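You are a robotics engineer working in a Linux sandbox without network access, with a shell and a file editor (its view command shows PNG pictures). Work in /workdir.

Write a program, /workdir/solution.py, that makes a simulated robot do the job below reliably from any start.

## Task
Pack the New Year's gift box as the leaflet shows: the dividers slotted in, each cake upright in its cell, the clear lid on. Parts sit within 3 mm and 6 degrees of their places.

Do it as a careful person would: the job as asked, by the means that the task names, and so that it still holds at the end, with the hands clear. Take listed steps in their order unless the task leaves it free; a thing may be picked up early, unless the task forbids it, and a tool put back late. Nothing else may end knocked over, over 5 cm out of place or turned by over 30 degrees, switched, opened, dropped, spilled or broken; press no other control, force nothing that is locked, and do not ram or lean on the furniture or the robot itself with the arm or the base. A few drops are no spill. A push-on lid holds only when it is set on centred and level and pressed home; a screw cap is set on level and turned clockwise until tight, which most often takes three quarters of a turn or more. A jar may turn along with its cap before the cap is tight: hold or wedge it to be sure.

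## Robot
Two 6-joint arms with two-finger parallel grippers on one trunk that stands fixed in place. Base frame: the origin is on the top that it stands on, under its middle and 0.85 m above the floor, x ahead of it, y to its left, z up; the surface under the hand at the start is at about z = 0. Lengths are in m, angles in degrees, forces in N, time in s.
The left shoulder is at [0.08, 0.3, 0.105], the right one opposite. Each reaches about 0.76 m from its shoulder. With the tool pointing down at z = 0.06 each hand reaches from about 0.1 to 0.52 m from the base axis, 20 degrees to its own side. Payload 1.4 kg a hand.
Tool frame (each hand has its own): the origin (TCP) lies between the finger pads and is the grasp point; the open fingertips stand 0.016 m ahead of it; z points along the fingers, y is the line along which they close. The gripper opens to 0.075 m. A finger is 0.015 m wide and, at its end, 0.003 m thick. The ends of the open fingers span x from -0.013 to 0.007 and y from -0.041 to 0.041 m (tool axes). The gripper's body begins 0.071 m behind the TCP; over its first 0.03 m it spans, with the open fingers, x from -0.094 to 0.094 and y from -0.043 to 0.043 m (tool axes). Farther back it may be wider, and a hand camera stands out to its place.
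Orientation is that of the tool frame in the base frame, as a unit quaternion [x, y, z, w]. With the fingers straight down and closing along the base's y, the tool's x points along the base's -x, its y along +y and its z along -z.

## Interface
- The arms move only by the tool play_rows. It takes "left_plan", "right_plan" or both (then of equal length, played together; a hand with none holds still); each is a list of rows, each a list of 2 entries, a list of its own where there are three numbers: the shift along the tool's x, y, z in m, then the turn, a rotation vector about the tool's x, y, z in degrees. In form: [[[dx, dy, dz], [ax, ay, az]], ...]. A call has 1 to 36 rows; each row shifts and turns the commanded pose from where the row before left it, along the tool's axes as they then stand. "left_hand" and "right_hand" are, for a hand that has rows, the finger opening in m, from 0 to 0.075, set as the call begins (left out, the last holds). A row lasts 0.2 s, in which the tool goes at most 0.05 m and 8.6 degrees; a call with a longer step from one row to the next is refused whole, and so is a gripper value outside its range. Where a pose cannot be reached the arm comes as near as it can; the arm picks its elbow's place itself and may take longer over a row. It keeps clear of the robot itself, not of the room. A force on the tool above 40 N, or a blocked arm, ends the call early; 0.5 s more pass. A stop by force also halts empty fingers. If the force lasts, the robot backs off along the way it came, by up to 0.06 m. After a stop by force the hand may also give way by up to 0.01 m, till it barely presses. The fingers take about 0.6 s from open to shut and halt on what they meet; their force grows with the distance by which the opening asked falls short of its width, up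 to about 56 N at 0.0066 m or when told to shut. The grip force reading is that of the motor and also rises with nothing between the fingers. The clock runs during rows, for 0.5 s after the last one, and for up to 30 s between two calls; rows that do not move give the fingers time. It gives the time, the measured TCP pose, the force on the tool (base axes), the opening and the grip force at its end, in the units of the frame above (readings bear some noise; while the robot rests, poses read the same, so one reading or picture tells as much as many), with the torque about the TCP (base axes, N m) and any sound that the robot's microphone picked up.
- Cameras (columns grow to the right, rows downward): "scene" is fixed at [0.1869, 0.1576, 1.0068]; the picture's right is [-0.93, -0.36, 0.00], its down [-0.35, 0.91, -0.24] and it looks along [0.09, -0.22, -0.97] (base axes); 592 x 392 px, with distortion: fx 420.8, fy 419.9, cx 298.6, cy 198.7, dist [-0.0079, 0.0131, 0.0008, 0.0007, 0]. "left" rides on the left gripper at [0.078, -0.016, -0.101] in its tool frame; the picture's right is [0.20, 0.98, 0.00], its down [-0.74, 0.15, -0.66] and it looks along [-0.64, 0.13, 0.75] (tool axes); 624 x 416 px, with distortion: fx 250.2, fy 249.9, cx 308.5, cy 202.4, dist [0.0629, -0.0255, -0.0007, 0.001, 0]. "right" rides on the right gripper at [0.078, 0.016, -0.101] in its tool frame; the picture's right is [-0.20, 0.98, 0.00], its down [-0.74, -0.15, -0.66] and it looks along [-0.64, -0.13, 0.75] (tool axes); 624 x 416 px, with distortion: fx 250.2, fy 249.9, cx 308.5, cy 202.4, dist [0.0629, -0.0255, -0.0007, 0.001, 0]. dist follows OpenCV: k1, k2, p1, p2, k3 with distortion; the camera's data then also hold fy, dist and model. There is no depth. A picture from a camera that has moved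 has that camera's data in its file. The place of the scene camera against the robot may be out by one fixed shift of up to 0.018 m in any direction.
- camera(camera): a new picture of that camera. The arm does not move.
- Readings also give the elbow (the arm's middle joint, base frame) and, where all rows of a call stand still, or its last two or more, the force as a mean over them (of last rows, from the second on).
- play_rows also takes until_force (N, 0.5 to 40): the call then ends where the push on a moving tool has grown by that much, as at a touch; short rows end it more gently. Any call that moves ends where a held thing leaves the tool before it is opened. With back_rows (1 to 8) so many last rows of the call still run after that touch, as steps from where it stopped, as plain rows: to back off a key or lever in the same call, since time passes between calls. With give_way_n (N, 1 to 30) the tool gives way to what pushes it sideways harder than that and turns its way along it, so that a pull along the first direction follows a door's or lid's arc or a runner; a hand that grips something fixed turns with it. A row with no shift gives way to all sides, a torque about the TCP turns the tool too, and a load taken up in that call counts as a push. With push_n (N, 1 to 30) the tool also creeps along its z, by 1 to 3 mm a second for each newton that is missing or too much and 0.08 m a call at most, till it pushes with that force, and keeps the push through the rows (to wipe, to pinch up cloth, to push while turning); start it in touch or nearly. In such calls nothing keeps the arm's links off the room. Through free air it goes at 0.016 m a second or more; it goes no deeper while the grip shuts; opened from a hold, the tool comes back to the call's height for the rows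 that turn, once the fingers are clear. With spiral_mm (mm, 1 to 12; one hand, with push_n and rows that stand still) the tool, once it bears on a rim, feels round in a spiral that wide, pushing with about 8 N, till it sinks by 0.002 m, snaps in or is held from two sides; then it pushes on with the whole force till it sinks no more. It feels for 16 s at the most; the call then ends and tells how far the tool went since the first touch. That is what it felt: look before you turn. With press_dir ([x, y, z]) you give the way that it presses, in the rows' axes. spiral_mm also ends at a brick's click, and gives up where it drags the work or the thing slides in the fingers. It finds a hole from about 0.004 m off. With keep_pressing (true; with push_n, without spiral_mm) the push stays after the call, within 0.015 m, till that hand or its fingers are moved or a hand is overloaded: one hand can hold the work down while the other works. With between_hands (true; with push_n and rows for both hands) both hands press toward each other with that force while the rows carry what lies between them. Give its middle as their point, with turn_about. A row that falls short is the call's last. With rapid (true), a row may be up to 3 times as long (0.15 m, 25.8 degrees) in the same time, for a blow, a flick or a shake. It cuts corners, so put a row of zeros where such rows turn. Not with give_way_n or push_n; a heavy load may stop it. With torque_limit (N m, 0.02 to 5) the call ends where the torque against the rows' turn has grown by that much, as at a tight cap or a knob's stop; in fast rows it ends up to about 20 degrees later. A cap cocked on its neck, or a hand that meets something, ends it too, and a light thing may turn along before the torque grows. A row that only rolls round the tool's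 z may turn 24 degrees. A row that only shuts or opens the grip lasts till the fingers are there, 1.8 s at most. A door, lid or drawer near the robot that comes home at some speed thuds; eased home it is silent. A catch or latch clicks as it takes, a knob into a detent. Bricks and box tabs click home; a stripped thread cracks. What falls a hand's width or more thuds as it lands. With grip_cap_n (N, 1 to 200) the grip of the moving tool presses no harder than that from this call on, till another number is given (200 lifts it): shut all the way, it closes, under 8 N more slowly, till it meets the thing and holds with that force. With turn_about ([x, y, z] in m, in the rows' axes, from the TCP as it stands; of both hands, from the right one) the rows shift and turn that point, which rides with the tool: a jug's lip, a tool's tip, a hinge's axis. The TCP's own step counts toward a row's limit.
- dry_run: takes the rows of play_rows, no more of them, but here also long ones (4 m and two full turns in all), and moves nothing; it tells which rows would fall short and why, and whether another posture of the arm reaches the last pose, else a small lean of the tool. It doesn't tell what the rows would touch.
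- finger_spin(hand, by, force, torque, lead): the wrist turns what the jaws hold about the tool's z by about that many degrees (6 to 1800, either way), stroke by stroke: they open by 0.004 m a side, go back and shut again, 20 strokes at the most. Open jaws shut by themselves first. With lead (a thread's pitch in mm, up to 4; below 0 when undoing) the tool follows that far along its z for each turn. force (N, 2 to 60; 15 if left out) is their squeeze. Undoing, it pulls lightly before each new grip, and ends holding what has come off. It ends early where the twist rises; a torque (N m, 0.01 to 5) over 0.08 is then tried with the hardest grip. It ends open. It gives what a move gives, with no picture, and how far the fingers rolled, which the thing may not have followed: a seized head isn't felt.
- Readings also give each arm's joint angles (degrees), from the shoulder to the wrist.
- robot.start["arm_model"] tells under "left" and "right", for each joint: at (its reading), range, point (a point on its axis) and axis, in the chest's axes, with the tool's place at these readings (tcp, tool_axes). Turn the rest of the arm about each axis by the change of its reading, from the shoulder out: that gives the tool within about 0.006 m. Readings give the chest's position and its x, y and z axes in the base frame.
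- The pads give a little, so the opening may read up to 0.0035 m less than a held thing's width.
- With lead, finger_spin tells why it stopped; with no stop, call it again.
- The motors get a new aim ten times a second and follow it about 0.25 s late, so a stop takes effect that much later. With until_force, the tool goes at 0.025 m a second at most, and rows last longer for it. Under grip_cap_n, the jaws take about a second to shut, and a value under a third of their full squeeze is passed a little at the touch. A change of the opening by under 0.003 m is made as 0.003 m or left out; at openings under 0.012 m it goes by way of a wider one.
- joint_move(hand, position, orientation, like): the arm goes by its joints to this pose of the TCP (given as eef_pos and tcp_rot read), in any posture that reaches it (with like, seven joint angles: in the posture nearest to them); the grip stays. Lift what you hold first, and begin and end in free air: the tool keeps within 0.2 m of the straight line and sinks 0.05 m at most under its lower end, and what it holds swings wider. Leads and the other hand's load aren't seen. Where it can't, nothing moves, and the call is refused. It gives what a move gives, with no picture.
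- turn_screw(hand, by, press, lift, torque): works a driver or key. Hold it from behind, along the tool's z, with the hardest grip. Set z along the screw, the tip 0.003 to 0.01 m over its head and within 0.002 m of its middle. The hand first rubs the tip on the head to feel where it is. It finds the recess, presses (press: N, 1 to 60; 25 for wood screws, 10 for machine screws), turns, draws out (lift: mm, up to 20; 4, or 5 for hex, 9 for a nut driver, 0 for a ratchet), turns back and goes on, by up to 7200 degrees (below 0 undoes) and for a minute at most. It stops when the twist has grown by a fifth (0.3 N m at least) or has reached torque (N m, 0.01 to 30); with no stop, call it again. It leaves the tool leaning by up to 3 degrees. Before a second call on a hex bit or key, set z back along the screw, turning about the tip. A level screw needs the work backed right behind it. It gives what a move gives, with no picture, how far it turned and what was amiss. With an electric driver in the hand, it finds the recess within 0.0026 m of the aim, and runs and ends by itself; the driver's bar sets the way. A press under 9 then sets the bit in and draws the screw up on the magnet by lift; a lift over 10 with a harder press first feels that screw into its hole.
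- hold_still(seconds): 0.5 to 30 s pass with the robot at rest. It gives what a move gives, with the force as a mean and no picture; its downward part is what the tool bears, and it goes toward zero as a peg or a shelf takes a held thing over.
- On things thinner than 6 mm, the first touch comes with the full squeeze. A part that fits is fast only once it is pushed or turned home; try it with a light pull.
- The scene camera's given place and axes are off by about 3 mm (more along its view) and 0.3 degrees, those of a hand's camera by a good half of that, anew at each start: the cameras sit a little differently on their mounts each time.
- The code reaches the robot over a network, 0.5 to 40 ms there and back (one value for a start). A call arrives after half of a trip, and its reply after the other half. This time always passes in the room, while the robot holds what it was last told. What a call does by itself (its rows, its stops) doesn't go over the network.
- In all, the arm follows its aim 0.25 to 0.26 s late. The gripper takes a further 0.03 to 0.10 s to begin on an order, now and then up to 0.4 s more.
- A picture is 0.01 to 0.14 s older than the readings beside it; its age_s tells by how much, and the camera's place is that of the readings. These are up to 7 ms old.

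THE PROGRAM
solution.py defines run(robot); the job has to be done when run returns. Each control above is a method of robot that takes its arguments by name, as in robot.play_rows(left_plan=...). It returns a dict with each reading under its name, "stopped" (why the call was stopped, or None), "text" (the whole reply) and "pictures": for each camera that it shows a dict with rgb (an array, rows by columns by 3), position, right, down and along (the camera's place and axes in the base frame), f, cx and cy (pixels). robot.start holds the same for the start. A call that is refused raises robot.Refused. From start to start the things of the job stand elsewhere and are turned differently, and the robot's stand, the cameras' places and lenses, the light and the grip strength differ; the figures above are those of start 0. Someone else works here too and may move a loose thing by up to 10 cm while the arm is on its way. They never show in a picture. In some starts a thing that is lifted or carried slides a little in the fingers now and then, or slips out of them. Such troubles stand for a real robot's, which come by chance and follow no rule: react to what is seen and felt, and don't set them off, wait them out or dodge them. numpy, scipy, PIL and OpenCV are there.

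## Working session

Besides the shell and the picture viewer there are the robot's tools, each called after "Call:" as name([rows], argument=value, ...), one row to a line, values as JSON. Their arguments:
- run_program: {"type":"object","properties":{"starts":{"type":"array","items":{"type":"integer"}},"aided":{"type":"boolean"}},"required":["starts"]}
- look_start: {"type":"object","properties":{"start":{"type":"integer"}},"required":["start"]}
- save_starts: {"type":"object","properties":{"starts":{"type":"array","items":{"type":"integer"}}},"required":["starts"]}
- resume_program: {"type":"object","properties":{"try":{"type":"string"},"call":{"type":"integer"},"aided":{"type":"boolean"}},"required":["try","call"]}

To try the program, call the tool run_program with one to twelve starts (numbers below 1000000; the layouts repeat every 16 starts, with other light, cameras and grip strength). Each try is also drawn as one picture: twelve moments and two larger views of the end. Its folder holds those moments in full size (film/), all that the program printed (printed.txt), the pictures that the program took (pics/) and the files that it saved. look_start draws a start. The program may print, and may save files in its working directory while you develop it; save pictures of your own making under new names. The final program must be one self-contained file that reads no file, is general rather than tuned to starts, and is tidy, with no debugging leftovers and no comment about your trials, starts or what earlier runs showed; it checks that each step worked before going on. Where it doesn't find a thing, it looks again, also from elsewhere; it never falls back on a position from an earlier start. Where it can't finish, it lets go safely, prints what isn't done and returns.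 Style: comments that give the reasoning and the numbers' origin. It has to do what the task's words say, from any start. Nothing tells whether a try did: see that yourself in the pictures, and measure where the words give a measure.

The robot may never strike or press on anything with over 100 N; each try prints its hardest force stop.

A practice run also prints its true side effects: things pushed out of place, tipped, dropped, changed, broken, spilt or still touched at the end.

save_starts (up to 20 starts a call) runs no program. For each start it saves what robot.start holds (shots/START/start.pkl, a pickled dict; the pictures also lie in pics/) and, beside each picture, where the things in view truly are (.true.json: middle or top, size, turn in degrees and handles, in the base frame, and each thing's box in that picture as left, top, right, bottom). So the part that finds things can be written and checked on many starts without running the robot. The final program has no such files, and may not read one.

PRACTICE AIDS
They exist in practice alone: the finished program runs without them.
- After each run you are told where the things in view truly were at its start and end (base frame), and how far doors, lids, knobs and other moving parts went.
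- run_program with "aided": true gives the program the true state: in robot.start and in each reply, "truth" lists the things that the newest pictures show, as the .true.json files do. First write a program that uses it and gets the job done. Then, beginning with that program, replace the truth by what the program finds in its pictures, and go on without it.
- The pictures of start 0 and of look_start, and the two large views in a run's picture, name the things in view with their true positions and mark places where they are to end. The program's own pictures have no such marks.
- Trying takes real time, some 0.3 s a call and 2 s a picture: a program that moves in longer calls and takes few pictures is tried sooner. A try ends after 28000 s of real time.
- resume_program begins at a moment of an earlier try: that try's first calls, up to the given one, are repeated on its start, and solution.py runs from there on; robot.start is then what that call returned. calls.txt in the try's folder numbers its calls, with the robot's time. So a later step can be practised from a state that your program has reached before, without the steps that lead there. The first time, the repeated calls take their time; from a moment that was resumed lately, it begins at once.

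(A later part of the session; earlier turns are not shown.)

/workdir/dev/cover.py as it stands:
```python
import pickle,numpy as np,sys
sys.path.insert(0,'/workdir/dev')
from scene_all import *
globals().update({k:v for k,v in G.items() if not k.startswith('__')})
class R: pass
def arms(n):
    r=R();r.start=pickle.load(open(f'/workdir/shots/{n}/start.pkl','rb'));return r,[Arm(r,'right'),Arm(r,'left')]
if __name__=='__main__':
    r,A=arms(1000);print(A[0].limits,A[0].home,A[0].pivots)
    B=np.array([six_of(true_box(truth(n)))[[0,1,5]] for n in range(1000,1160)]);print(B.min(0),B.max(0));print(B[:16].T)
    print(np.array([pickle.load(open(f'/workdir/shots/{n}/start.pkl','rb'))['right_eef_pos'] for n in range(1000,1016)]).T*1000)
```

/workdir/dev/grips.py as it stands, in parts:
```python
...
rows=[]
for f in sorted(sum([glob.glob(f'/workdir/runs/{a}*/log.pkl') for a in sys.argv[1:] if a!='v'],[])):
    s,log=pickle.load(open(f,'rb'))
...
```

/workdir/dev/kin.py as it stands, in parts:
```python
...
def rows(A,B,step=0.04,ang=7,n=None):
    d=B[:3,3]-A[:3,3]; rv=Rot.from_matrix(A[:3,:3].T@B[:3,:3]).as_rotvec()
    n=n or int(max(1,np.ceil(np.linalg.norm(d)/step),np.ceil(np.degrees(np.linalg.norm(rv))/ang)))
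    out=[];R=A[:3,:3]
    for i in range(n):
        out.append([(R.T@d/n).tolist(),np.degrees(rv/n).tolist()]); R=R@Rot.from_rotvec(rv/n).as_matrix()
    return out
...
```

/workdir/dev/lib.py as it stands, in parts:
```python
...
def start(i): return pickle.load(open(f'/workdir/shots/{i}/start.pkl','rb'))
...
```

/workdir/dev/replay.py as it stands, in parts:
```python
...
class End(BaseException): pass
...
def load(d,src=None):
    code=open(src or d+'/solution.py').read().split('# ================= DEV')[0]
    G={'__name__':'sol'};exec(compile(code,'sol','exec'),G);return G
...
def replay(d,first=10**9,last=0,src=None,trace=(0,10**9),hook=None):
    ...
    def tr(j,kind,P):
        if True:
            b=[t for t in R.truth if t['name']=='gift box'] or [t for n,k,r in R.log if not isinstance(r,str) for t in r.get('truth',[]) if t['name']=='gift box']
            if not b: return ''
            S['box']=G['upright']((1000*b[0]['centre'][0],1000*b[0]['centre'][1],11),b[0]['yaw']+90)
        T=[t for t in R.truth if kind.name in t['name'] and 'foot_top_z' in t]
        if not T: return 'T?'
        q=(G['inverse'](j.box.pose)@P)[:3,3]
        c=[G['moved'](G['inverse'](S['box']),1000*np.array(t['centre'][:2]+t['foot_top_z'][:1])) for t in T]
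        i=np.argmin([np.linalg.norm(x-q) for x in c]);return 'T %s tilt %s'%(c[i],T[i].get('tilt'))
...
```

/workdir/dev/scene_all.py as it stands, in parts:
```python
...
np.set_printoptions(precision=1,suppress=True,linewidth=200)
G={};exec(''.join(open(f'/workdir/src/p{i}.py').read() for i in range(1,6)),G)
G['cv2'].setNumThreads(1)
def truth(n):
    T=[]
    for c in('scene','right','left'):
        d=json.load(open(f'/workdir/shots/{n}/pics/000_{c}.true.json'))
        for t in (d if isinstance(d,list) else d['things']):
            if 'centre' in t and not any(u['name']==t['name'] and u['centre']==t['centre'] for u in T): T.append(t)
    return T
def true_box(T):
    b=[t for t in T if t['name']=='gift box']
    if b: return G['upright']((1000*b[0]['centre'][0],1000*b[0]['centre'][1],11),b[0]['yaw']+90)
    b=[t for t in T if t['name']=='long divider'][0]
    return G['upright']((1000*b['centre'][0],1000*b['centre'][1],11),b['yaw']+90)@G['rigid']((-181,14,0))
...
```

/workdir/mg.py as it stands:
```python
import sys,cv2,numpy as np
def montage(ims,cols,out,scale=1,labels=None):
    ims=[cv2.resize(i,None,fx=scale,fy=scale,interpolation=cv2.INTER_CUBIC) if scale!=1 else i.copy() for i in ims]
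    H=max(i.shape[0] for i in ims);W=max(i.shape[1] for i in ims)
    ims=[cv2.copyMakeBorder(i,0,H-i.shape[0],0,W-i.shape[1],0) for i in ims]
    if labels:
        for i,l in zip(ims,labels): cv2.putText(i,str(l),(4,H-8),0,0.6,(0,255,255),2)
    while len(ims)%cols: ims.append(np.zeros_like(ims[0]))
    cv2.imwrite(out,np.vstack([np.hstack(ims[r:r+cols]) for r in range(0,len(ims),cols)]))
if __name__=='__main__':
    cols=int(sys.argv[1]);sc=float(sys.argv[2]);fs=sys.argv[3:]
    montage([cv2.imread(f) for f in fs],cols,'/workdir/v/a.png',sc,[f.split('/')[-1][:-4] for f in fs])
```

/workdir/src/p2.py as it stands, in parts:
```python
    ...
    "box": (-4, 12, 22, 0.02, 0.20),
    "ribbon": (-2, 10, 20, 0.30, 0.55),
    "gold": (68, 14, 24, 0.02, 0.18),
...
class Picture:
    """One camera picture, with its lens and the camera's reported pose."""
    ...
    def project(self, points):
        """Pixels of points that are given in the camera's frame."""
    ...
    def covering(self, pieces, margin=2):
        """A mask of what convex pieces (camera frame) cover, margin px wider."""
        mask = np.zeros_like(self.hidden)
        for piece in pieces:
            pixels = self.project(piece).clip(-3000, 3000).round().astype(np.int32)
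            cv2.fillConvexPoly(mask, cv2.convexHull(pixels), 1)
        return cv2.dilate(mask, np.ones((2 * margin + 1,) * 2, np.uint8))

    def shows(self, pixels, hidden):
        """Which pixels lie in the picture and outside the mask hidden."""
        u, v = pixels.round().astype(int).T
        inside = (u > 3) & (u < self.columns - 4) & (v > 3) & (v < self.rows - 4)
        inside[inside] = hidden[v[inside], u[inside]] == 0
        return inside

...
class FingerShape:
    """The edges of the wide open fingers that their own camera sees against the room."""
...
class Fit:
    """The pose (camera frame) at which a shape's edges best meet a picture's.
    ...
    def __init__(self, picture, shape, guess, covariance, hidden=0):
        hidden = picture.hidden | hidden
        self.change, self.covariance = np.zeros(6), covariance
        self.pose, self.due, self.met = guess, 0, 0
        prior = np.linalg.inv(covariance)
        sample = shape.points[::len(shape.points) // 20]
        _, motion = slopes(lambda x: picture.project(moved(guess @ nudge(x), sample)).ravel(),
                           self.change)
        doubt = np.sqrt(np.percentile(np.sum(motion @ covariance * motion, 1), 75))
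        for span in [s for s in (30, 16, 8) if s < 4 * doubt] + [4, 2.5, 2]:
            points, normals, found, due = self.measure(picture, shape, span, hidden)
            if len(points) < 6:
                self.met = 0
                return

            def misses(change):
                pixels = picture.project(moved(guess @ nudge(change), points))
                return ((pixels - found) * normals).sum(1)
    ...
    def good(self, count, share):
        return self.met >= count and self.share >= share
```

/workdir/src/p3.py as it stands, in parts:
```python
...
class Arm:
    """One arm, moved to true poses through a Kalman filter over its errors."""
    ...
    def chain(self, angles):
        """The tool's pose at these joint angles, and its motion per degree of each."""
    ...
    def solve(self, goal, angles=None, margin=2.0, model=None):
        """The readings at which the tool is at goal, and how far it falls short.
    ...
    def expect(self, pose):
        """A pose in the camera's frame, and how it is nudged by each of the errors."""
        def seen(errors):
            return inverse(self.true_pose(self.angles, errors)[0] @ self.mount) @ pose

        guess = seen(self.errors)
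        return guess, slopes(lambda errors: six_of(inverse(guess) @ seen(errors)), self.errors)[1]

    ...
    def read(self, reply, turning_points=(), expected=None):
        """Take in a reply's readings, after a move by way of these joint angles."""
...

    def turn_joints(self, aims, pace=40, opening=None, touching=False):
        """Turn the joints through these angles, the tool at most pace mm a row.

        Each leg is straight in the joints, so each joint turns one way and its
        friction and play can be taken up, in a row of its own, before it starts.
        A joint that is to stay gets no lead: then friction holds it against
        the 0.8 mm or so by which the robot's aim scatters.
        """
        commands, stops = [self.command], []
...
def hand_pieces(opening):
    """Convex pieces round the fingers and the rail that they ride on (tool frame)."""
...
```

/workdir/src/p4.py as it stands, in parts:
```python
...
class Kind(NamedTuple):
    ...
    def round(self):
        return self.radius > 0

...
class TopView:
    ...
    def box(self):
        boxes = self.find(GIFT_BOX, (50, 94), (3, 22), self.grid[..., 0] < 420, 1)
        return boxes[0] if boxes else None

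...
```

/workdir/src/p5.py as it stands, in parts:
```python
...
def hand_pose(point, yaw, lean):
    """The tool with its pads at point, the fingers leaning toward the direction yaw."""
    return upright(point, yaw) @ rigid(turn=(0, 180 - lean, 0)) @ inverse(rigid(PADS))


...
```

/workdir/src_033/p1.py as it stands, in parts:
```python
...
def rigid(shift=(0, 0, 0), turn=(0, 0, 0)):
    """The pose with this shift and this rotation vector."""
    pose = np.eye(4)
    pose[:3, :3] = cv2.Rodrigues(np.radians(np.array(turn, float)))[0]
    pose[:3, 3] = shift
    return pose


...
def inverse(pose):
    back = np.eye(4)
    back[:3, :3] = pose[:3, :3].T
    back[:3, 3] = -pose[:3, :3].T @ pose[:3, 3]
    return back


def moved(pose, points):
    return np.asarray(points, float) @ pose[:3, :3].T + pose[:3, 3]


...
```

```bash
cd /workdir; cat > dev/cover2.py <<'E'
from cover import *
from scipy.optimize import differential_evolution
r,A=arms(1000);Bs=[true_box(truth(n)) for n in(1000,1002,1004,1008)]
g=np.mgrid[-60:256:21,-140:345:22,0:39:38].reshape(3,-1).T
def setup(a,op):
    pic=Picture(r.start['pictures'][a.side]);pic.hidden=pic.covering([moved(inverse(a.mount),p) for p in hand_pieces(op)],12);pic.hidden[345:]=1;pic.hidden[:16]=1
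    return pic
def cov(a,pic,q):
    T=a.chain(np.array(q,float))[0];C=T@a.mount;o=[]
    for B in Bs:
        P=moved(B,g);sh=pic.shows(pic.project(moved(inverse(C),P)),pic.hidden)
        d=moved(inverse(B),C[:3,3])-(165,-14,13)
        o.append((sh.mean(),np.degrees(np.arctan2(abs(d[0]),d[2]))))
    return np.array(o),T,C
for a in A:
  for op in(0,75):
    pic=setup(a,op);s=1 if a.side=='right' else -1
    def f(q):
        o,T,C=cov(a,pic,q);return -o[:,0].mean()-o[:,0].min()+max(0,o[:,1].max()-28)*.02+max(0,150-T[0,3])*.01+max(0,T[0,3]-470)*.01+max(0,C[2,3]-560)*.01
    res=differential_evolution(f,[sorted((0,70*s)),(-30,50),(30,110),(0,84),(6,174),(-113,113)],maxiter=60,popsize=10,seed=1,polish=False)
    o,T,C=cov(a,pic,res.x);print(a.side,op,res.x,(o*(100,1)).T,'tcp',T[:3,3],'z',T[:3,2]*10,'cam',C[:3,3],'right',C[:3,0]*10)
E
cd dev; time python3 cover2.py
```

```text
right 0 [26.4 -3.3 43.8 83.6 67.4 90. ] [[90.6 94.4 94.8 90.5]
 [28.2 27.4 25.5 26.2]] tcp [275.9 -76.1 475.7] z [ 5.1  6.8 -5.2] cam [179.3 -87.5 557.2] right [6.3 1.  7.7]
right 75 [  3.4 -26.6  80.2  83.7  55.8 112.3] [[83.7 87.4 84.  81.7]
 [28.1 26.7 23.4 23.7]] tcp [ 255.9 -160.8  407.5] z [ 5.3  5.9 -6.1] cam [ 207.8 -165.9  524.9] right [ 8.5 -4.1  3.3]
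left 0 [-50.9  24.8  81.   82.6  39.9 102.1] [[100.  100.  100.  100. ]
 [  6.9   0.2  17.7  27.4]] tcp [414.3 489.6 187.8] z [ 5.4 -5.6 -6.3] cam [423.5 545.7 302.3] right [-3.4 -8.3  4.4]
left 75 [-40.   37.3  91.5  61.6  20.6  86.8] [[96.3 99.5 99.7 99.6]
 [15.   7.1 15.3 27.9]] tcp [468.7 419.4 118.7] z [ 5.5 -7.6 -3.5] cam [450.8 488.5 224.7] right [-6.9 -6.5  3.1]
real	0m7.534s
user	0m7.070s
sys	0m0.107s
```

```bash
cd /workdir; cat > dev/cover2.py <<'E'
from cover import *
from scipy.optimize import differential_evolution
r,A=arms(1000);Bs=[true_box(truth(n)) for n in(1000,1002,1004,1008)]
g=np.mgrid[-60:256:21,-140:345:22,0:39:38].reshape(3,-1).T
def setup(a,op):
    pic=Picture(r.start['pictures'][a.side]);pic.hidden=pic.covering([moved(inverse(a.mount),p) for p in hand_pieces(op)],10);pic.hidden[345:]=1;pic.hidden[:14]=1
    return pic
def cov(a,pic,q):
    T=a.chain(np.array(q,float))[0];C=T@a.mount;o=[]
    for B in Bs:
        P=moved(B,g);v=C[:3,3]-P
        sh=pic.shows(pic.project(moved(inverse(C),P)),pic.hidden)&(np.hypot(v[:,0],v[:,1])<1.1*v[:,2])
        d=moved(inverse(B),C[:3,3])-(165,-14,13)
        o.append((sh.mean(),np.degrees(np.arctan2(abs(d[0]),d[2]))))
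    return np.array(o),T,C
def pict(a,pic,C):
    im=np.dstack([255-100*pic.hidden]*3).astype(np.uint8)
    for B,c in zip(Bs[::3],((255,0,0),(0,0,255))):
        for p in pic.project(moved(inverse(C)@B,g)): cv2.circle(im,tuple(p.astype(int).tolist()),1,c,-1)
    return im
if __name__=='__main__':
  L=[]
  for a in A:
   for op in(0,75):
    pic=setup(a,op);s=1 if a.side=='right' else -1
    def f(q):
        o,T,C=cov(a,pic,q);return -o[:,0].mean()-o[:,0].min()+max(0,o[:,1].max()-30)*.02+max(0,150-T[0,3])*.01+max(0,T[0,3]-470)*.01+max(0,C[2,3]-600)*.01
    res=min((differential_evolution(f,[sorted((0,75*s)),(-30,50),(25,110),(0,84),(6,174),(-113,113)],maxiter=100,popsize=12,seed=k,polish=False) for k in range(3)),key=lambda x:x.fun)
    o,T,C=cov(a,pic,res.x);print(a.side,op,res.x,(o*(100,1)).T,'tcp',T[:3,3],'z',T[:3,2]*10,'cam',C[:3,3],'right',C[:3,0]*10);L.append(pict(a,pic,C))
  cv2.imwrite('/workdir/v/a.png',np.vstack([np.hstack(L[:2]),np.hstack(L[2:])]))
E
cd dev; time python3 cover2.py
```

```text
right 0 [ 22.1 -11.8  46.1  82.6  67.5  95.4] [[93.3 97.4 98.5 93.9]
 [30.  29.1 26.9 27.4]] tcp [ 246.9 -111.5  508. ] z [ 6.2  6.6 -4.2] cam [ 145.1 -119.2  583.4] right [ 6.  -0.5  8. ]
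right 75 [  74.9  -21.7   78.9   83.3  126.2 -112.2] [[86.8 88.7 85.7 85.6]
 [27.  25.4 21.6 21.8]] tcp [ 245.6 -115.8  401.5] z [ 7.   3.4 -6.2] cam [ 231.  -183.5  507.9] right [-0.7 -8.4 -5.4]
left 0 [ -7.4 -11.6  50.2  82.3  34.7  87.6] [[96.3 99.7 98.8 95.9]
 [25.2 25.9 28.  30.1]] tcp [265.2 163.7 522.8] z [ 5.9 -7.5 -2.9] cam [162.9 186.7 596.1] right [-6.  -1.7 -7.8]
left 75 [ -4.1 -29.7  85.5  84.   47.9 112.7] [[87.2 88.9 89.8 89.3]
 [24.3 25.2 27.5 30. ]] tcp [250.6 171.9 402.7] z [ 5.3 -6.3 -5.7] cam [207.2 185.2 522.2] right [-8.4 -4.8 -2.5]
real	0m27.648s
user	0m26.461s
sys	0m0.066s
```

View /workdir/v/a.png

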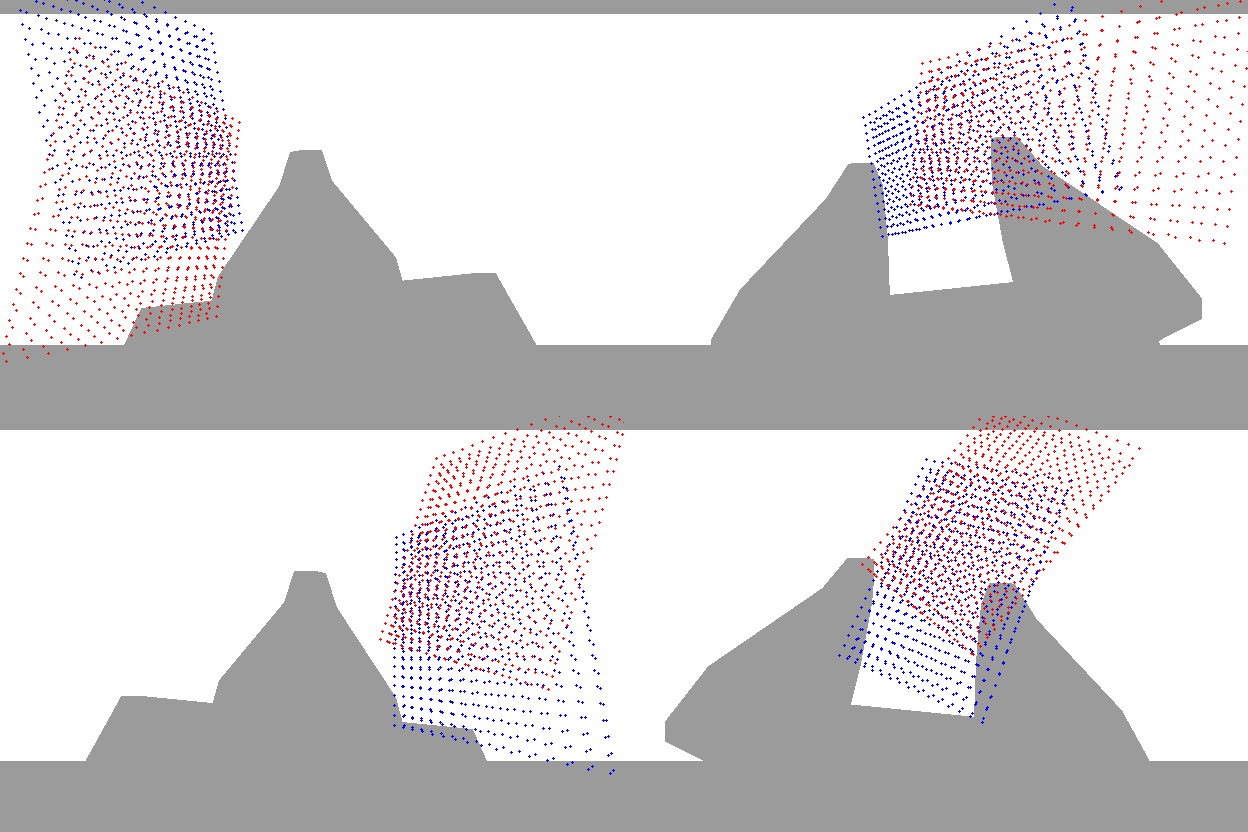

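```bash
cd /workdir; cat > dev/basin.py <<'E'
import sys,glob,pickle,copy,numpy as np
sys.path.insert(0,'/workdir/dev')
import replay as RP
from multiprocessing import Pool
src=''.join(open(f'/workdir/src/p{i}.py').read() for i in range(1,6))
def one(d):
    RP.cv2.setNumThreads(1)
    got=[]
    def hook(G,R,S):
        def sight(a,pic,shape,pose,hidden):
            got.append((a,pic,pose,hidden));raise RP.End()
        G['Arm'].sight=sight
    import io,contextlib
    with contextlib.redirect_stdout(io.StringIO()): RP.replay(d,trace=(0,-1),hook=hook)
    if not got: return None
    a,pic,pose,hidden=got[0];out=[];rng=np.random.default_rng(1)
    Gs=[]
    for s in(src,src.replace('(30, 16, 8)','(56, 30, 16, 8)')):
        G={};exec(s,G);Gs.append(G)
    guess,slope=a.expect(pose);f0=G['Fit'](pic,G['BOX'],guess,slope@a.covariance@slope.T,hidden)
    a.covariance[-6:,-6:]=G['spread'](20,20,2,.05,.05,4)
    for off in(0,20,35,50):
        o=[]
        for k in range(3):
            t=rng.uniform(0,7);P=pose@G['upright']((off*np.cos(t),off*np.sin(t),0),rng.choice([-1,1])*off/8)
            guess,slope=a.expect(P)
            F=[G['Fit'](pic,G['BOX'],guess,slope@a.covariance@slope.T,hidden) for G in Gs]
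            o.append([(1 if np.linalg.norm(f.pose[:3,3]-f0.pose[:3,3])<2 else 100)*f.good(35,.55) for f in F])
        out.append(np.mean(o,0))
    return f0.change,out
R=[r for r in Pool(2).map(one,sorted(glob.glob('/workdir/runs/03[0-4]*'))) if r]
C=np.array([r[0] for r in R]);print(len(R),'rms',np.sqrt((C**2).mean(0)),'max',abs(C).max(0));print(100*np.mean([r[1] for r in R],0))
E
time python3 dev/basin.py
```

```text
37 rms [ 7.1 15.9  1.7  2.4  1.7  3.1] max [12.9 39.3  4.1  5.5  3.   5.9]
[[  97.3  100. ]
 [ 187.4  100. ]
 [ 887.4   97.3]
 [1545.9   90.1]]
real	1m17.494s
user	2m13.092s
sys	0m5.061s
```

```bash
cd /workdir; cat dev/lidset.py | head -40; cat > dev/shares.py <<'E'
"""shares.py PREFIX: dump every hand-camera fit's numbers, and the lid's cases"""
import sys,glob,pickle,os,numpy as np,io,contextlib
sys.path.insert(0,'/workdir/dev')
import replay as RP
from multiprocessing import Pool
def one(d):
    RP.cv2.setNumThreads(1);rows=[];lids=[]
    def hook(G,R,S):
        F0=G['Fit'].__init__
        def init(s,pic,shape,guess,cov,hidden=0):
            F0(s,pic,shape,guess,cov,hidden);fr=sys._getframe(1)
            while fr.f_code.co_name.startswith('<'): fr=fr.f_back
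            c=getattr(shape,'colour','finger');who=fr.f_code.co_name
            if who=='follow':
                while fr.f_code.co_name not in('take','sits'): fr=fr.f_back
                who=fr.f_code.co_name
            rows.append((d,R.n,who,c,int(s.met),int(s.due),s.change))
            if c=='ribbon' and pic.columns>600:
                data={k:v for k,v in list(R.last['pictures'].values())[0].items() if k!='rgb'}
                j=S['job'];arm=j.busy[0]
                lids.append(dict(d=d,n=R.n,who=who,file=R.files[R.k-1],data=data,guess=guess,cov=cov,hidden=np.packbits(pic.hidden|hidden),cam=G['inverse'](j.box.pose)@arm.camera,truth=[t for t in R.truth if 'gift box' in t['name']],box=[t for n,k,r in R.log if not isinstance(r,str) for t in r.get('truth',[]) if t['name']=='gift box'][-1]))
        G['Fit'].__init__=init
    with contextlib.redirect_stdout(io.StringIO()): RP.replay(d,trace=(0,-1),hook=hook)
    pickle.dump((rows,lids),open(d+'/fits.pkl','wb'))
if __name__=='__main__':
    Pool(2).map(one,[d for a in sys.argv[1:] for d in sorted(glob.glob(f'/workdir/runs/{a}*')) if not os.path.exists(d+'/fits.pkl')],1)
E
time python3 dev/shares.py 031 032 034
```

```text
"""cakeset.py RUN... : collect cake looks (with truth) into /tmp/cakes/RUN.pkl"""
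import sys;sys.path.insert(0,'/workdir/dev')
from replay import *
import io,contextlib
os.makedirs('/workdir/v/lids',exist_ok=True)
def collect(run):
    out=[]
    def hook(G,R,S):
        J=G['Job'];inv=G['inverse']
        P0=G['Picture'].__init__
        def pinit(s,data): P0(s,data);s.data=data
        G['Picture'].__init__=pinit
        sc=J.screen
        def screen(j,arm,pic,thing,pose):
            m=sc(j,arm,pic,thing,pose)
            k=thing.kind
            if k.name=="lid":
                b=[t for t in R.truth if t['name']=='gift box'] or [t for n,kk,r in R.log if not isinstance(r,str) for t in r.get('truth',[]) if t['name']=='gift box']
                T=[t for t in R.truth if k.name in t['name'] and 'foot_top_z' in t]
                if b and T and not b[0].get('tilt'):
                    B=G['upright']((1000*b[0]['centre'][0],1000*b[0]['centre'][1],11),b[0]['yaw']+90)
                    q=(inv(j.box.pose)@pose)[:3,3]
                    yaw=T[0]['yaw']-b[0]['yaw'];c=[G['moved'](inv(B),1000*np.array(t['centre'][:2]+t['foot_top_z'][:1])) for t in T]
                    i=np.argmin([np.linalg.norm(x-q) for x in c])
                    rec=dict(run=run,n=R.n,kind=k.name,data=pic.data,hidden=pic.hidden.copy(),screen=m,held=thing is j.load,
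                       cam=inv(j.box.pose)@arm.camera,pose=inv(j.box.pose)@pose,truth=c[i],tilt=T[i].get('tilt'),mount=arm.mount.copy(),seat=None if j.seat is None else j.seat.copy(),
                       yaw=yaw,opening=arm.opening,box_seen=pic.box_seen,others=[(o.kind.name,inv(j.box.pose)@o.pose) for o in j.packed])
                    if not rec['held']:
                        g,sl=arm.expect(pose);rec['cov']=sl@arm.covariance@sl.T
                    out.append(rec)
            return m
        J.screen=screen
    with contextlib.redirect_stdout(io.StringIO()):
        try: replay('/workdir/runs/'+run,trace=(0,0),hook=hook)
        except Exception as e: print(e,file=sys.stderr)
    pickle.dump(out,open(f'/workdir/v/lids/{run}.pkl','wb'));print(run,len(out))
for r in sys.argv[1:]: collect(r)
Still running in the background as job /tmp/bash_jobs.1000/c8a942062cd9 (pid 7240).
```

```bash
cd /workdir/dev; cat > cover3.py <<'E'
from cover2 import *
pics=[setup(a,0) for a in A]
def goal(B,p,s):
    x,y,z,yaw,lean,roll=p
    return B@rigid((95,99,0))@hand_pose((x,s*y,z),s*yaw,lean)@rigid(turn=(0,0,s*roll))
def covp(p):
    a=A[0];C=goal(np.eye(4),p,1)@a.mount;v=C[:3,3]-g
    sh=pics[0].shows(pics[0].project(moved(inverse(C),g)),pics[0].hidden)&(np.hypot(v[:,0],v[:,1])<1.1*v[:,2])
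    d=C[:3,3]-(165,-14,13);return sh.mean(),np.degrees(np.arctan2(abs(d[0]),d[2])),C
def reach(p):
    o=[]
    for a,s in zip(A,(1,-1)):
        for B in Bs[::3]:
            q,m=a.solve(goal(B,p,s),np.array([15*s,-12,48,82,51,91.]));o.append(np.r_[q,m])
    return np.array(o)
if len(sys.argv)>1: p=np.array(sys.argv[1:],float)
else:
    def f(p):
        c,t,C=covp(p);v=-c+max(0,t-29)*.02+C[2,3]*1e-4
        return v+(reach(p)[:,6].max()*.003 if v<-.8 else .1)
    p=differential_evolution(f,[(-200,0),(-200,50),(400,560),(20,80),(40,90),(-100,100)],maxiter=40,popsize=10,seed=1,polish=False).x
c,t,C=covp(p);print(p,c,t,C[:3,3]);print(reach(p))
E
time python3 cover3.py
```

```text
[-119.   -33.3  454.8   61.7   56.6   99.8] 0.9850543478260869 28.77450856872661 [-124.4   33.1  540.1]
[[ 35.2   9.   30.3  86.   62.3  81.5   2.8]
 [ 18.7 -12.5  51.1  86.   63.5  82.5   3.1]
 [ 31.8  -3.6  42.3  86.   70.9  87.    0.9]
 [ 43.2  18.8  18.1  86.   65.4  84.8   4.1]]
real	0m12.168s
user	0m7.764s
sys	0m0.118s
```

```bash
cd /workdir; cat > dev/shares2.py <<'E'
import pickle,glob,numpy as np,collections,sys
np.set_printoptions(precision=2,suppress=True,linewidth=200)
D=collections.defaultdict(list)
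for f in sorted(sum([glob.glob(f'/workdir/runs/{a}*/fits.pkl') for a in sys.argv[1:]],[])):
    rows=pickle.load(open(f,'rb'))[0];last=None
    for d,n,who,c,met,due,ch in rows:
        if who=='follow_load' and last==(n,who): continue
        last=(n,who);D[who,c].append((met,due,met/max(due,1),d[-3:],n))
for k,v in sorted(D.items()):
    A=np.array([x[:3] for x in v]);print(k,len(v),'met',np.percentile(A[:,0],[1,5,50]).round(),'share',np.percentile(A[:,2],[1,5,25,50]))
    if k[0] in('take','sits'): print('     ',' '.join('%s@%d:%d/%d'%(x[3],x[4],x[0],x[1]) for x in sorted(v,key=lambda x:x[2])[:7] if x[2]<.55))
E
python3 dev/shares2.py 03
```

```text
('find', 'box') 31 met [110. 118. 143.] share [0.57 0.62 0.72 0.85]
('find', 'brown') 1068 met [ 87.  92. 111.] share [0.77 0.81 0.9  0.96]
('find', 'gold') 310 met [67. 75. 93.] share [0.68 0.75 0.89 0.93]
('find', 'green') 538 met [ 87.  90. 104.] share [0.85 0.87 0.92 0.95]
('find', 'pink') 535 met [65. 73. 88.] share [0.55 0.6  0.73 0.8 ]
('find', 'ribbon') 421 met [135. 149. 204.] share [0.87 0.88 0.89 0.9 ]
('follow_load', 'brown') 859 met [ 6. 10. 34.] share [0.48 0.57 0.74 0.83]
('follow_load', 'gold') 748 met [12. 15. 50.] share [0.44 0.5  0.86 0.97]
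('follow_load', 'green') 378 met [21. 23. 55.] share [0.65 0.72 0.84 0.93]
('follow_load', 'pink') 418 met [ 8. 11. 41.] share [0.52 0.65 0.81 0.9 ]
('follow_load', 'ribbon') 297 met [32. 40. 62.] share [0.47 0.62 0.7  0.74]
('place_camera', 'finger') 251 met [0. 0. 0.] share [0. 0. 0. 0.]
('sight', 'box') 4744 met [ 0.  0. 88.] share [0.   0.   0.79 0.92]
('sits', 'brown') 138 met [22. 24. 37.] share [0.63 0.69 0.77 0.83]
      
('sits', 'gold') 124 met [29. 35. 44.] share [0.53 0.58 0.67 0.73]
      210@127:27/53 209@131:33/62 210@71:28/52
('sits', 'green') 70 met [40. 42. 51.] share [0.81 0.83 0.89 0.92]
      
('sits', 'pink') 72 met [28. 36. 44.] share [0.67 0.78 0.88 0.93]
      
('sits', 'ribbon') 33 met [37. 40. 69.] share [0.58 0.71 0.8  0.85]
      110@488:38/70
('take', 'brown') 422 met [51. 58. 74.] share [0.73 0.79 0.88 0.91]
      208@167:0/0 111@406:32/61
('take', 'gold') 425 met [79. 84. 94.] share [0.81 0.88 0.92 0.94]
      
('take', 'green') 211 met [58. 78. 82.] share [0.81 0.95 0.97 0.99]
      112@134:0/0 117@460:0/0
('take', 'pink') 236 met [50. 73. 80.] share [0.75 0.88 0.95 0.96]
      108@318:0/0 201@362:0/0
('take', 'ribbon') 126 met [47. 52. 89.] share [0.39 0.43 0.66 0.77]
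      212@508:47/121 212@545:48/123 212@533:47/120 212@520:50/122 212@557:50/121 212@495:50/117 212@468:54/125
```

```bash
cd /workdir; cat > dev/lids2.py <<'E'
import pickle,glob,numpy as np,sys
from PIL import Image
from multiprocessing import Pool
np.set_printoptions(precision=2,suppress=True,linewidth=200)
src=''.join(open(f'/workdir/src/p{i}.py').read() for i in range(1,6))
VS=[src]+[src.replace('(-2, 10, 20, 0.30, 0.55)',v) for v in sys.argv[1:]]
Gs=[]
for s in VS: G={};exec(s,G);Gs.append(G);G['cv2'].setNumThreads(1)
C=[]
for f in sorted(glob.glob('/workdir/runs/03*/fits.pkl')):
    last=None
    for c in pickle.load(open(f,'rb'))[1]:
        if c['n']!=last: C.append(c)
        last=c['n']
def one(c):
    rgb=np.array(Image.open(c['file']).convert('RGB'));o=[]
    for G in Gs:
        p=G['Picture'](dict(c['data'],rgb=rgb));h=np.unpackbits(c['hidden']).reshape(p.rows,p.columns)
        f=G['Fit'](p,G['LID'].shape,c['guess'],c['cov'],h);b=c['box'];T=[t for t in c['truth'] if 'lid' in t['name']]
        B=G['upright']((1000*b['centre'][0],1000*b['centre'][1],11),b['yaw']+90)
        e=G['moved'](c['cam']@f.pose,(0,0,33))-G['moved'](G['inverse'](B),1000*np.array(T[0]['centre'])) if T else np.full(3,np.nan)
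        o.append(np.r_[f.met,f.share,e,np.linalg.norm((c['cam']@f.pose)[:2,3])])
    return o
R=np.array(Pool(2).map(one,C))
for who in('take','follow_load','sits'):
    k=np.array([c['who']==who for c in C])
    for i in range(len(VS)):
        r=R[k,i];n=r[:,5]<20 if who!='take' else r[:,5]>0
        print(who,i,'share',np.percentile(r[:,1],[0,2,10,50]),'err mean',np.nanmean(r[n,2:5],0),'sd',np.nanstd(r[n,2:5],0),'max',np.nanmax(abs(r[n,2:5]),0))
E
time python3 dev/lids2.py '(-2, 10, 20, 0.15, 0.55)' '(-2, 10, 20, 0.02, 0.55)'
cat > dev/fing3.py <<'E'
from cover import *
o=[]
for n in range(1000,1160):
    s=pickle.load(open(f'/workdir/shots/{n}/start.pkl','rb'));F=[]
    def pc(a,pic):
        f=Fit(pic,FingerShape(a.mount),np.eye(4),a.mount_covariance);o.append(np.r_[n,a.side=='left',f.met,f.share*100,f.change,np.sqrt(np.diag(f.covariance))[:3]])
    Arm.place_camera=pc;arms(n)
o=np.array(o)
for s in(0,1): print(np.percentile(o[o[:,1]==s],[0,5,50,95,100],axis=0)[:,2:])
print(o[np.argsort(o[:,3])[:6]])
E
cd dev; python3 fing3.py
```

```text
take 0 share [0.39 0.4  0.57 0.77] err mean [ 0.05  0.15 -2.51] sd [1.57 1.52 1.6 ] max [3.29 4.65 6.69]
take 1 share [0.71 0.82 0.84 0.89] err mean [-0.1   0.19 -2.38] sd [1.44 1.49 1.66] max [3.26 3.71 6.64]
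take 2 share [0.77 0.83 0.85 0.9 ] err mean [-0.11  0.19 -2.38] sd [1.46 1.49 1.65] max [3.21 3.62 6.63]
follow_load 0 share [0.37 0.57 0.64 0.74] err mean [ 0.39 -0.35 -0.89] sd [0.55 0.77 0.6 ] max [2.46 2.2  2.53]
follow_load 1 share [0.63 0.7  0.76 0.84] err mean [ 0.33 -0.23 -0.64] sd [0.57 0.75 0.55] max [2.42 2.1  2.27]
follow_load 2 share [0.68 0.73 0.77 0.86] err mean [ 0.3  -0.18 -0.61] sd [0.59 0.75 0.55] max [2.42 1.94 2.19]
sits 0 share [0.54 0.63 0.78 0.85] err mean [ 0.16 -0.02 -0.34] sd [0.59 0.46 0.15] max [2.   1.17 0.64]
sits 1 share [0.7  0.77 0.81 0.86] err mean [ 0.16 -0.01 -0.34] sd [0.58 0.47 0.17] max [1.81 1.16 0.66]
sits 2 share [0.68 0.75 0.81 0.87] err mean [ 0.08  0.04 -0.28] sd [0.6  0.5  0.19] max [1.8  1.32 0.65]
[[56.  82.4 -3.2 -1.9 -6.2 -0.1 -0.1 -0.2  0.4  0.3  0.4]
 [59.  86.8 -2.5 -1.1 -2.4 -0.1 -0.1 -0.1  0.4  0.3  0.4]
 [64.  94.1 -0.7  0.5  0.5 -0.  -0.   0.   0.4  0.3  0.4]
 [66.  97.1  0.8  2.   3.4  0.   0.   0.1  0.4  0.3  0.4]
 [67.  98.5  1.8  3.9  4.8  0.1  0.   0.1  0.4  0.3  0.4]]
[[ 62.   91.2  -3.   -2.8  -6.9  -0.1  -0.1  -0.2   0.4   0.3   0.4]
 [ 66.   97.   -1.6  -1.7  -3.3  -0.   -0.1  -0.1   0.4   0.3   0.4]
 [ 68.  100.    0.2   0.3  -0.8   0.   -0.   -0.    0.4   0.3   0.4]
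 [ 68.  100.    1.7   1.9   2.9   0.1   0.    0.    0.4   0.3   0.4]
 [ 68.  100.    2.5   3.2   4.5   0.1   0.    0.1   0.4   0.3   0.4]]
[[1045.     0.    56.    82.4   -1.3    2.2   -2.1   -0.1   -0.1   -0.1    0.4    0.3    0.4]
 [1109.     0.    58.    85.3   -0.5    1.1    2.    -0.    -0.    -0.1    0.4    0.3    0.4]
 [1125.     0.    58.    85.3    0.7    2.3   -2.    -0.     0.     0.     0.4    0.3    0.4]
 [1086.     0.    58.    85.3   -0.3   -0.5    1.6   -0.    -0.    -0.     0.4    0.3    0.4]
 [1093.     0.    58.    85.3   -0.9    0.4   -0.6    0.    -0.     0.     0.4    0.3    0.4]
 [1038.     0.    59.    86.8   -2.5    1.4    3.4   -0.    -0.    -0.     0.4    0.3    0.4]]
real	0m54.718s
user	1m29.941s
sys	0m2.374s
```

```bash
cd /workdir; (python3 dev/replay.py 034_start210 366 452 | cut -c1-150 > v/t1.txt &) ; python3 dev/replay.py 034_start211 310 345 | cut -c1-150; sleep 20; echo; cat v/t1.txt
```

```text
314 load False box [-22.3 68.2 6.5 0.4 0.5 -59 ] held [9.5 0.1 42.5] T [-22.9 67.3 6 ] tilt 1 103/103 7/11 9/12
320 load False box [-21.9 63.9 6.8 -0 -0.3 -59.2] held [9.5 0.1 42.5] T [-22.6 63.3 7 ] tilt 0 105/105 11/15 12/14
326 load False box [-22.8 68.4 6.4 0.3 0.6 -59 ] held [9.5 0.1 42.5] T [-24 68.2 6 ] tilt 1 102/103 10/12 10/12
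332 load False box [-20.2 64.3 6.8 0.3 -0.4 -59 ] held [9.5 0.1 42.5] T [-20.6 63.4 7 ] tilt 1 105/106 12/15 12/13
337 < aim False
337 < set_in False
338 load False box [-21.8 66.9 6.5 0.3 0.3 -59 ] held [9.5 0.1 42.5] T [-22.9 66.3 7 ] tilt 1 102/104 10/12 10/12
343 go l z101 miss [1.6 -0.3 1.4 0 0.4 0 ]
344 load True box [-22.6 68.1 45 0.3 0.6 -59 ] held [9.4 -0 42.7] T [-22.9 67.3 45 ] tilt 1 119/122 39/46 38/47
345 go l z111 miss [0.3 -0.2 1.1 0 0 0.1]

370 load False box [-22.5 23 6.2 -0.3 0.5 -60.3] held [7.6 0.5 44.6] T [-23.1 23.1 7 ] tilt 0 106/109 14/15 14/15
377 load False box [-23.6 24.9 6.1 -0.3 0.9 -60.3] held [7.6 0.5 44.6] T [-24.3 25 6 ] tilt 1 105/108 12/13 11/12
383 load True box [-21 20.1 6.7 -0.4 -0.1 -60.3] held [7.7 0.4 44.6] T [-21.9 21.2 7 ] tilt 0 108/112 16/18 18/18
385 load False box [-23.7 24.8 6.2 -0.4 0.9 -60.3] held [7.7 0.4 44.6] T [-24.3 25 6 ] tilt 1 103/108 11/13 12/13
391 load True box [-21 20.1 6.7 -0.4 -0.1 -60.3] held [7.7 0.4 44.6] T [-20.8 20.3 7 ] tilt 0 110/112 16/18 21/21
393 load False box [-23 23.8 6.1 -0.4 0.7 -60.3] held [7.7 0.4 44.6] T [-23.2 24.1 7 ] tilt 1 106/108 11/13 13/14
399 load True box [-20.5 19.3 6.7 -0.3 -0.4 -60.2] held [7.7 0.4 44.6] T [-20.8 20.3 7 ] tilt 1 109/112 17/19 18/19
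400 < aim False
400 < set_in False
401 load False box [-22.6 23 6.4 -0.3 0.5 -60.2] held [7.7 0.4 44.6] T [-23.1 23.1 7 ] tilt 0 105/109 14/15 17/17
407 go l z103 miss [1.2 -0.1 -2 0 0.2 0.1]
408 load True box [-24 25 48.6 -0.4 0.6 -60.3] held [7.6 0.3 44.8] T [-24.4 26 48 ] tilt 1 125/127 47/50 47/48
409 go l z112 miss [1.1 -0.2 0.1 0.1 0.1 0 ]
410 go l z112 miss [-2.3 1.6 -0.3 -0.3 -0.7 -0 ]
410 > set_in left 
410 > aim left 
411 load True box [-19.4 20.5 57 0.2 -0.7 -60.3] held [7.7 0.4 44.7] T [-19.9 21.3 57 ] tilt 1 118/123 51/64 48/58
412 go l z95 miss [-0.8 -0.4 2.8 0.2 -0 0.1]
413 load True box [-21.8 20.5 35.5 -0.2 -0.1 -60.4] held [7.5 0.3 45 ] T [-21.9 21.2 36 ] tilt 0 124/127 47/49 43/44
414 go l z77 miss [-0.7 -0.1 2.1 0.1 -0 0 ]
415 load True box [-21.9 20.9 19.7 0 0.2 -60.4] held [7.8 0.4 44.6] T [-21.9 21.2 20 ] tilt 0 121/122 34/38 36/40
416 go l z63 miss [-1 0 1 -0 0.2 0 ]
416 > aim left 
417 load True box [-20.6 21.5 6.2 -0 0.2 -60.2] held [7.7 0.4 44.6] T [-21 22.3 6 ] tilt 0 107/110 15/16 17/17
419 load False box [-23.4 24.7 4.6 -0.4 1.1 -60.2] held [7.7 0.4 44.6] T [-23.3 25.1 5 ] tilt 0 105/107 11/12 12/13
424 go l z63 miss [-0.2 1.1 1.8 -0.1 0.1 -0.1]
425 load False box [-21 22 4.6 0.1 0.1 -60.2] held [7.7 0.4 44.6] T [-22 22.2 5 ] tilt 0 107/108 11/13 12/13
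430 go l z63 miss [2.4 0.7 0.7 -0 0.7 -0 ]
431 load False box [-22.7 25.1 5 0 0.8 -60.2] held [7.7 0.4 44.6] T [-23.3 25.1 5 ] tilt 1 102/106 7/10 9/12
436 go l z63 miss [-2.5 0.6 -0.1 0 -0.5 -0 ]
437 load True box [-20 19.7 7.5 0.1 -0.5 -60.3] held [7.6 0.5 44.6] T [-20.8 20.3 8 ] tilt 1 110/112 16/19 19/22
439 load False box [-23.3 21.8 6.9 -0.4 0.1 -60.4] held [7.6 0.5 44.6] T [-24 22 8.] tilt 0 107/109 12/14 13/15
444 fingers (39.3,) 39.3 0.0
445 go l z93 miss [0.4 -0.2 -0.8 0 0 0 ]
445 > sits left 
446 thing True [-24.1 22.4 5 0 0 -60.5] T [-24.1 23 5 ] tilt 0 119/121 37/40
447 go l z114 miss [-0.3 -0.1 -2.1 0 -0.4 0.1]
448 thing True [-24.1 22.3 5.1 0 0 -60.5] T [-24.1 23 5 ] tilt 0 115/121 50/54
449 go l z136 miss [0.5 -0.1 -1.9 0 -0.1 0.1]
450 thing True [-24.1 22.2 4.9 0 0 -60.5] T [-24.1 23 5 ] tilt 0 116/122 44/48
450 < sits False
450 > survey strawberry cake
450 > park right
450 > park left
451 go l z151 miss [2.5 1.5 -1 -0.6 0.3 0.3]
452 > calibrate right
```

```bash
cd /workdir; cat dev/trims.py | head -30; cat > dev/trims2.py <<'E'
"""trims2.py PREFIX: wished, read and estimated-true wrist travel of every trim"""
import sys,glob,pickle,os,numpy as np,io,contextlib
sys.path.insert(0,'/workdir/dev')
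import replay as RP
from multiprocessing import Pool
def one(d):
    RP.cv2.setNumThreads(1);rows=[]
    def hook(G,R,S):
        A=G['Arm'];tj=A.turn_joints;sg=A.sight
        def true_q(a): return a.solve(a.pose,a.angles,-20,a.chain)[0]
        def turn(a,aims,*p,**k):
            r=dict(n=R.n,side=a.side,who=sys._getframe(1).f_code.co_name,legs=len(aims),wish=aims[-1]-a.angles,q0=a.angles.copy(),c0=a.command.copy(),fl=a.flanks.copy(),leads=a.leads.copy(),t0=true_q(a),touch=k.get('touching'),seen0=getattr(a,'fresh',False))
            a.fresh=False;tj(a,aims,*p,**k);r.update(q1=a.angles.copy(),c1=a.command.copy(),t1=true_q(a),seen=False);rows.append(r)
        def sight(a,*p):
            n=a.sightings;sg(a,*p)
            if a.sightings>n and rows and rows[-1]['side']==a.side and not a.fresh: rows[-1].update(t1=true_q(a),seen=True);a.fresh=True
        A.turn_joints=turn;A.sight=sight
    with contextlib.redirect_stdout(io.StringIO()): RP.replay(d,trace=(0,-1),hook=hook)
    pickle.dump(rows,open(d+'/moves.pkl','wb'))
if __name__=='__main__':
    Pool(2).map(one,[d for a in sys.argv[1:] for d in sorted(glob.glob(f'/workdir/runs/{a}*')) if not os.path.exists(d+'/moves.pkl')],1)
E
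python3 dev/trims2.py 034_start210 034_start211; python3 - <<'E'
import pickle,numpy as np
np.set_printoptions(precision=2,suppress=True,linewidth=220)
for n,a,b in((210,360,440),(211,300,338)):
  for r in pickle.load(open(f'/workdir/runs/034_start{n}/moves.pkl','rb')):
    if a<r['n']<b and r['who']=='trim': print(r['n'],'wish',r['wish'][3:],'read',r['q1']-r['q0'],'true',(r['t1']-r['t0'])[3:],'lead',(r['c1']-r['q1'])[3:5],'fl',r['fl'][3:5],r['leads'][:,4])
E
```

```text
import sys;sys.path.insert(0,'/workdir/dev')
from replay import *
import io,contextlib
np.set_printoptions(precision=2)
for run in sys.argv[1:]:
    out=[]
    def hook(G,R,S):
        f=G['Arm'].trim
        def w(s,point,shift,turn,**k):
            a0=s.angles;p0=s.pose;f(s,point,shift,turn,**k);got=G['moved'](s.pose@G['inverse'](p0),point)-point
            out.append('%s %d %s want %s got %s turn %.1f/%.1f dq %s lead %s'%(run[-7:],R.n,s.side[0],shift[:2].round(1),got.round(1),turn,G['six_of'](s.pose@G['inverse'](p0))[5],(s.angles-a0),(s.command-s.angles)[3:]))
        G['Arm'].trim=w
    with contextlib.redirect_stdout(io.StringIO()): replay('/workdir/runs/'+run,trace=(0,-1),hook=hook)
    print(re.sub(' +',' ','\n'.join(out)))
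362 wish [ 0.23 -0.36  0.1 ] read [ 0.11  0.04  0.37  0.22 -0.1  -0.01] true [ 0.21 -0.04 -0.02] lead [ 0.98 -0.82] fl [-1. -1.] [-0.56  0.6 ]
368 wish [-0.37 -0.3   0.08] read [ 0.07  0.13 -0.23 -0.01 -0.33  0.07] true [ 0.04 -0.3   0.04] lead [-1.4  -0.66] fl [ 0.16 -0.98] [-0.69  0.6 ]
375 wish [ 0.4   0.02 -0.01] read [-0.02 -0.1   0.13  1.06 -0.01  0.09] true [0.99 0.07 0.03] lead [ 0.41 -0.03] fl [-0.6  -0.92] [-0.69  0.6 ]
381 wish [-0.66  0.05 -0.01] read [-0.    0.11 -0.1  -1.12  0.01 -0.02] true [-1.01  0.01  0.01] lead [-1.   -0.06] fl [ 1. -1.] [-0.69  0.6 ]
383 wish [ 0.42 -0.01  0.  ] read [ 0.02 -0.06  0.09  1.08 -0.01  0.03] true [1.01 0.03 0.  ] lead [ 0.48 -0.03] fl [-1.   -0.92] [-0.69  0.6 ]
389 wish [-0.64  0.06 -0.02] read [ 0.    0.01 -0.06 -1.06  0.02 -0.01] true [-1.01  0.    0.  ] lead [-1.03 -0.06] fl [ 1. -1.] [-0.69  0.6 ]
391 wish [ 0.43 -0.    0.  ] read [ 0.01 -0.04  0.13  0.76  0.   -0.04] true [ 0.73  0.04 -0.02] lead [ 0.82 -0.05] fl [-1.  -0.9] [-0.69  0.6 ]
397 wish [-0.41  0.04 -0.01] read [ 0.01 -0.06  0.11 -1.14  0.03  0.05] true [-1.06  0.01  0.03] lead [-0.71 -0.07] fl [ 1.  -0.9] [-0.69  0.6 ]
399 wish [ 0.61 -0.03  0.01] read [ 0.05  0.11 -0.2   1.03 -0.04  0.01] true [0.98 0.01 0.01] lead [0.73 0.  ] fl [-1.   -0.71] [-0.69  0.6 ]
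417 wish [ 0.22 -0.26  0.07] read [-0.01  0.12  0.2   0.65 -0.63  0.06] true [ 0.63 -0.38 -0.  ] lead [ 0.72 -0.59] fl [-1.    0.55] [-0.69  0.6 ]
437 wish [ 0.6  -0.18  0.05] read [-0.08  0.05  0.13  0.64 -0.69  0.  ] true [ 0.63 -0.51 -0.01] lead [ 1.11 -0.38] fl [-1.    0.14] [-0.69  0.6 ]
306 wish [-0.3   0.06 -0.02] read [-0.02  0.01 -0.08 -0.77 -0.05  0.03] true [-0.67 -0.02  0.  ] lead [-0.64  0.08] fl [ 0.98 -1.  ] [-0.62  0.67]
312 wish [ 0.47  0.13 -0.04] read [-0.03  0.01  0.04  0.91  0.5  -0.05] true [ 0.82  0.3  -0.03] lead [0.72 0.64] fl [-0.97 -0.98] [-0.62  0.67]
318 wish [-0.44 -0.17  0.05] read [-0.04 -0.    0.01 -0.88 -0.56  0.08] true [-0.82 -0.4   0.03] lead [-0.58 -0.46] fl [0.45 0.35] [-0.62  0.67]
324 wish [ 0.41  0.31 -0.09] read [-0.02  0.1  -0.13  1.05  0.59 -0.15] true [ 0.99  0.42 -0.05] lead [0.48 0.67] fl [-0.74 -0.6 ] [-0.62  0.67]
330 wish [-0.57 -0.11  0.03] read [ 0.02 -0.12  0.19 -1.32 -0.07  0.08] true [-1.21  0.05 -0.01] lead [-0.36  0.09] fl [1.   0.65] [-0.62  0.67]
336 wish [ 0.5  -0.1   0.03] read [-0.06  0.14 -0.18  0.81 -0.08 -0.15] true [ 0.74 -0.03 -0.05] lead [0.83 0.1 ] fl [-0.88  0.32] [-0.62  0.67]
```

```bash
cd /workdir; time python3 dev/trims2.py 034 032
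```

```text
multiprocessing.pool.RemoteTraceback: 
"""
Traceback (most recent call last):
  File "/workdir/dev/trims2.py", line 18, in one
    with contextlib.redirect_stdout(io.StringIO()): RP.replay(d,trace=(0,-1),hook=hook)
                                                    ~~~~~~~~~^^^^^^^^^^^^^^^^^^^^^^^^^^
  File "/workdir/dev/replay.py", line 98, in replay
    try: G['run'](R)
         ~~~~~~~~^^^
  File "sol", line 1408, in run
  File "/workdir/dev/replay.py", line 71, in w
    r=f(s,*a,**k)
  File "sol", line 1395, in step
  File "/workdir/dev/replay.py", line 71, in w
    r=f(s,*a,**k)
  File "sol", line 1079, in calibrate
  File "sol", line 1063, in look
  File "/workdir/dev/trims2.py", line 15, in sight
    n=a.sightings;sg(a,*p)
      ^^^^^^^^^^^
AttributeError: 'Arm' object has no attribute 'sightings'
"""

The above exception was the direct cause of the following exception:

Traceback (most recent call last):
  File "/workdir/dev/trims2.py", line 21, in <module>
    Pool(2).map(one,[d for a in sys.argv[1:] for d in sorted(glob.glob(f'/workdir/runs/{a}*')) if not os.path.exists(d+'/moves.pkl')],1)
    ~~~~~~~~~~~^^^^^^^^^^^^^^^^^^^^^^^^^^^^^^^^^^^^^^^^^^^^^^^^^^^^^^^^^^^^^^^^^^^^^^^^^^^^^^^^^^^^^^^^^^^^^^^^^^^^^^^^^^^^^^^^^^^^^^^^^
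AttributeError: 'Arm' object has no attribute 'sightings'

real	4m43.034s
user	7m49.352s
sys	0m18.128s
```

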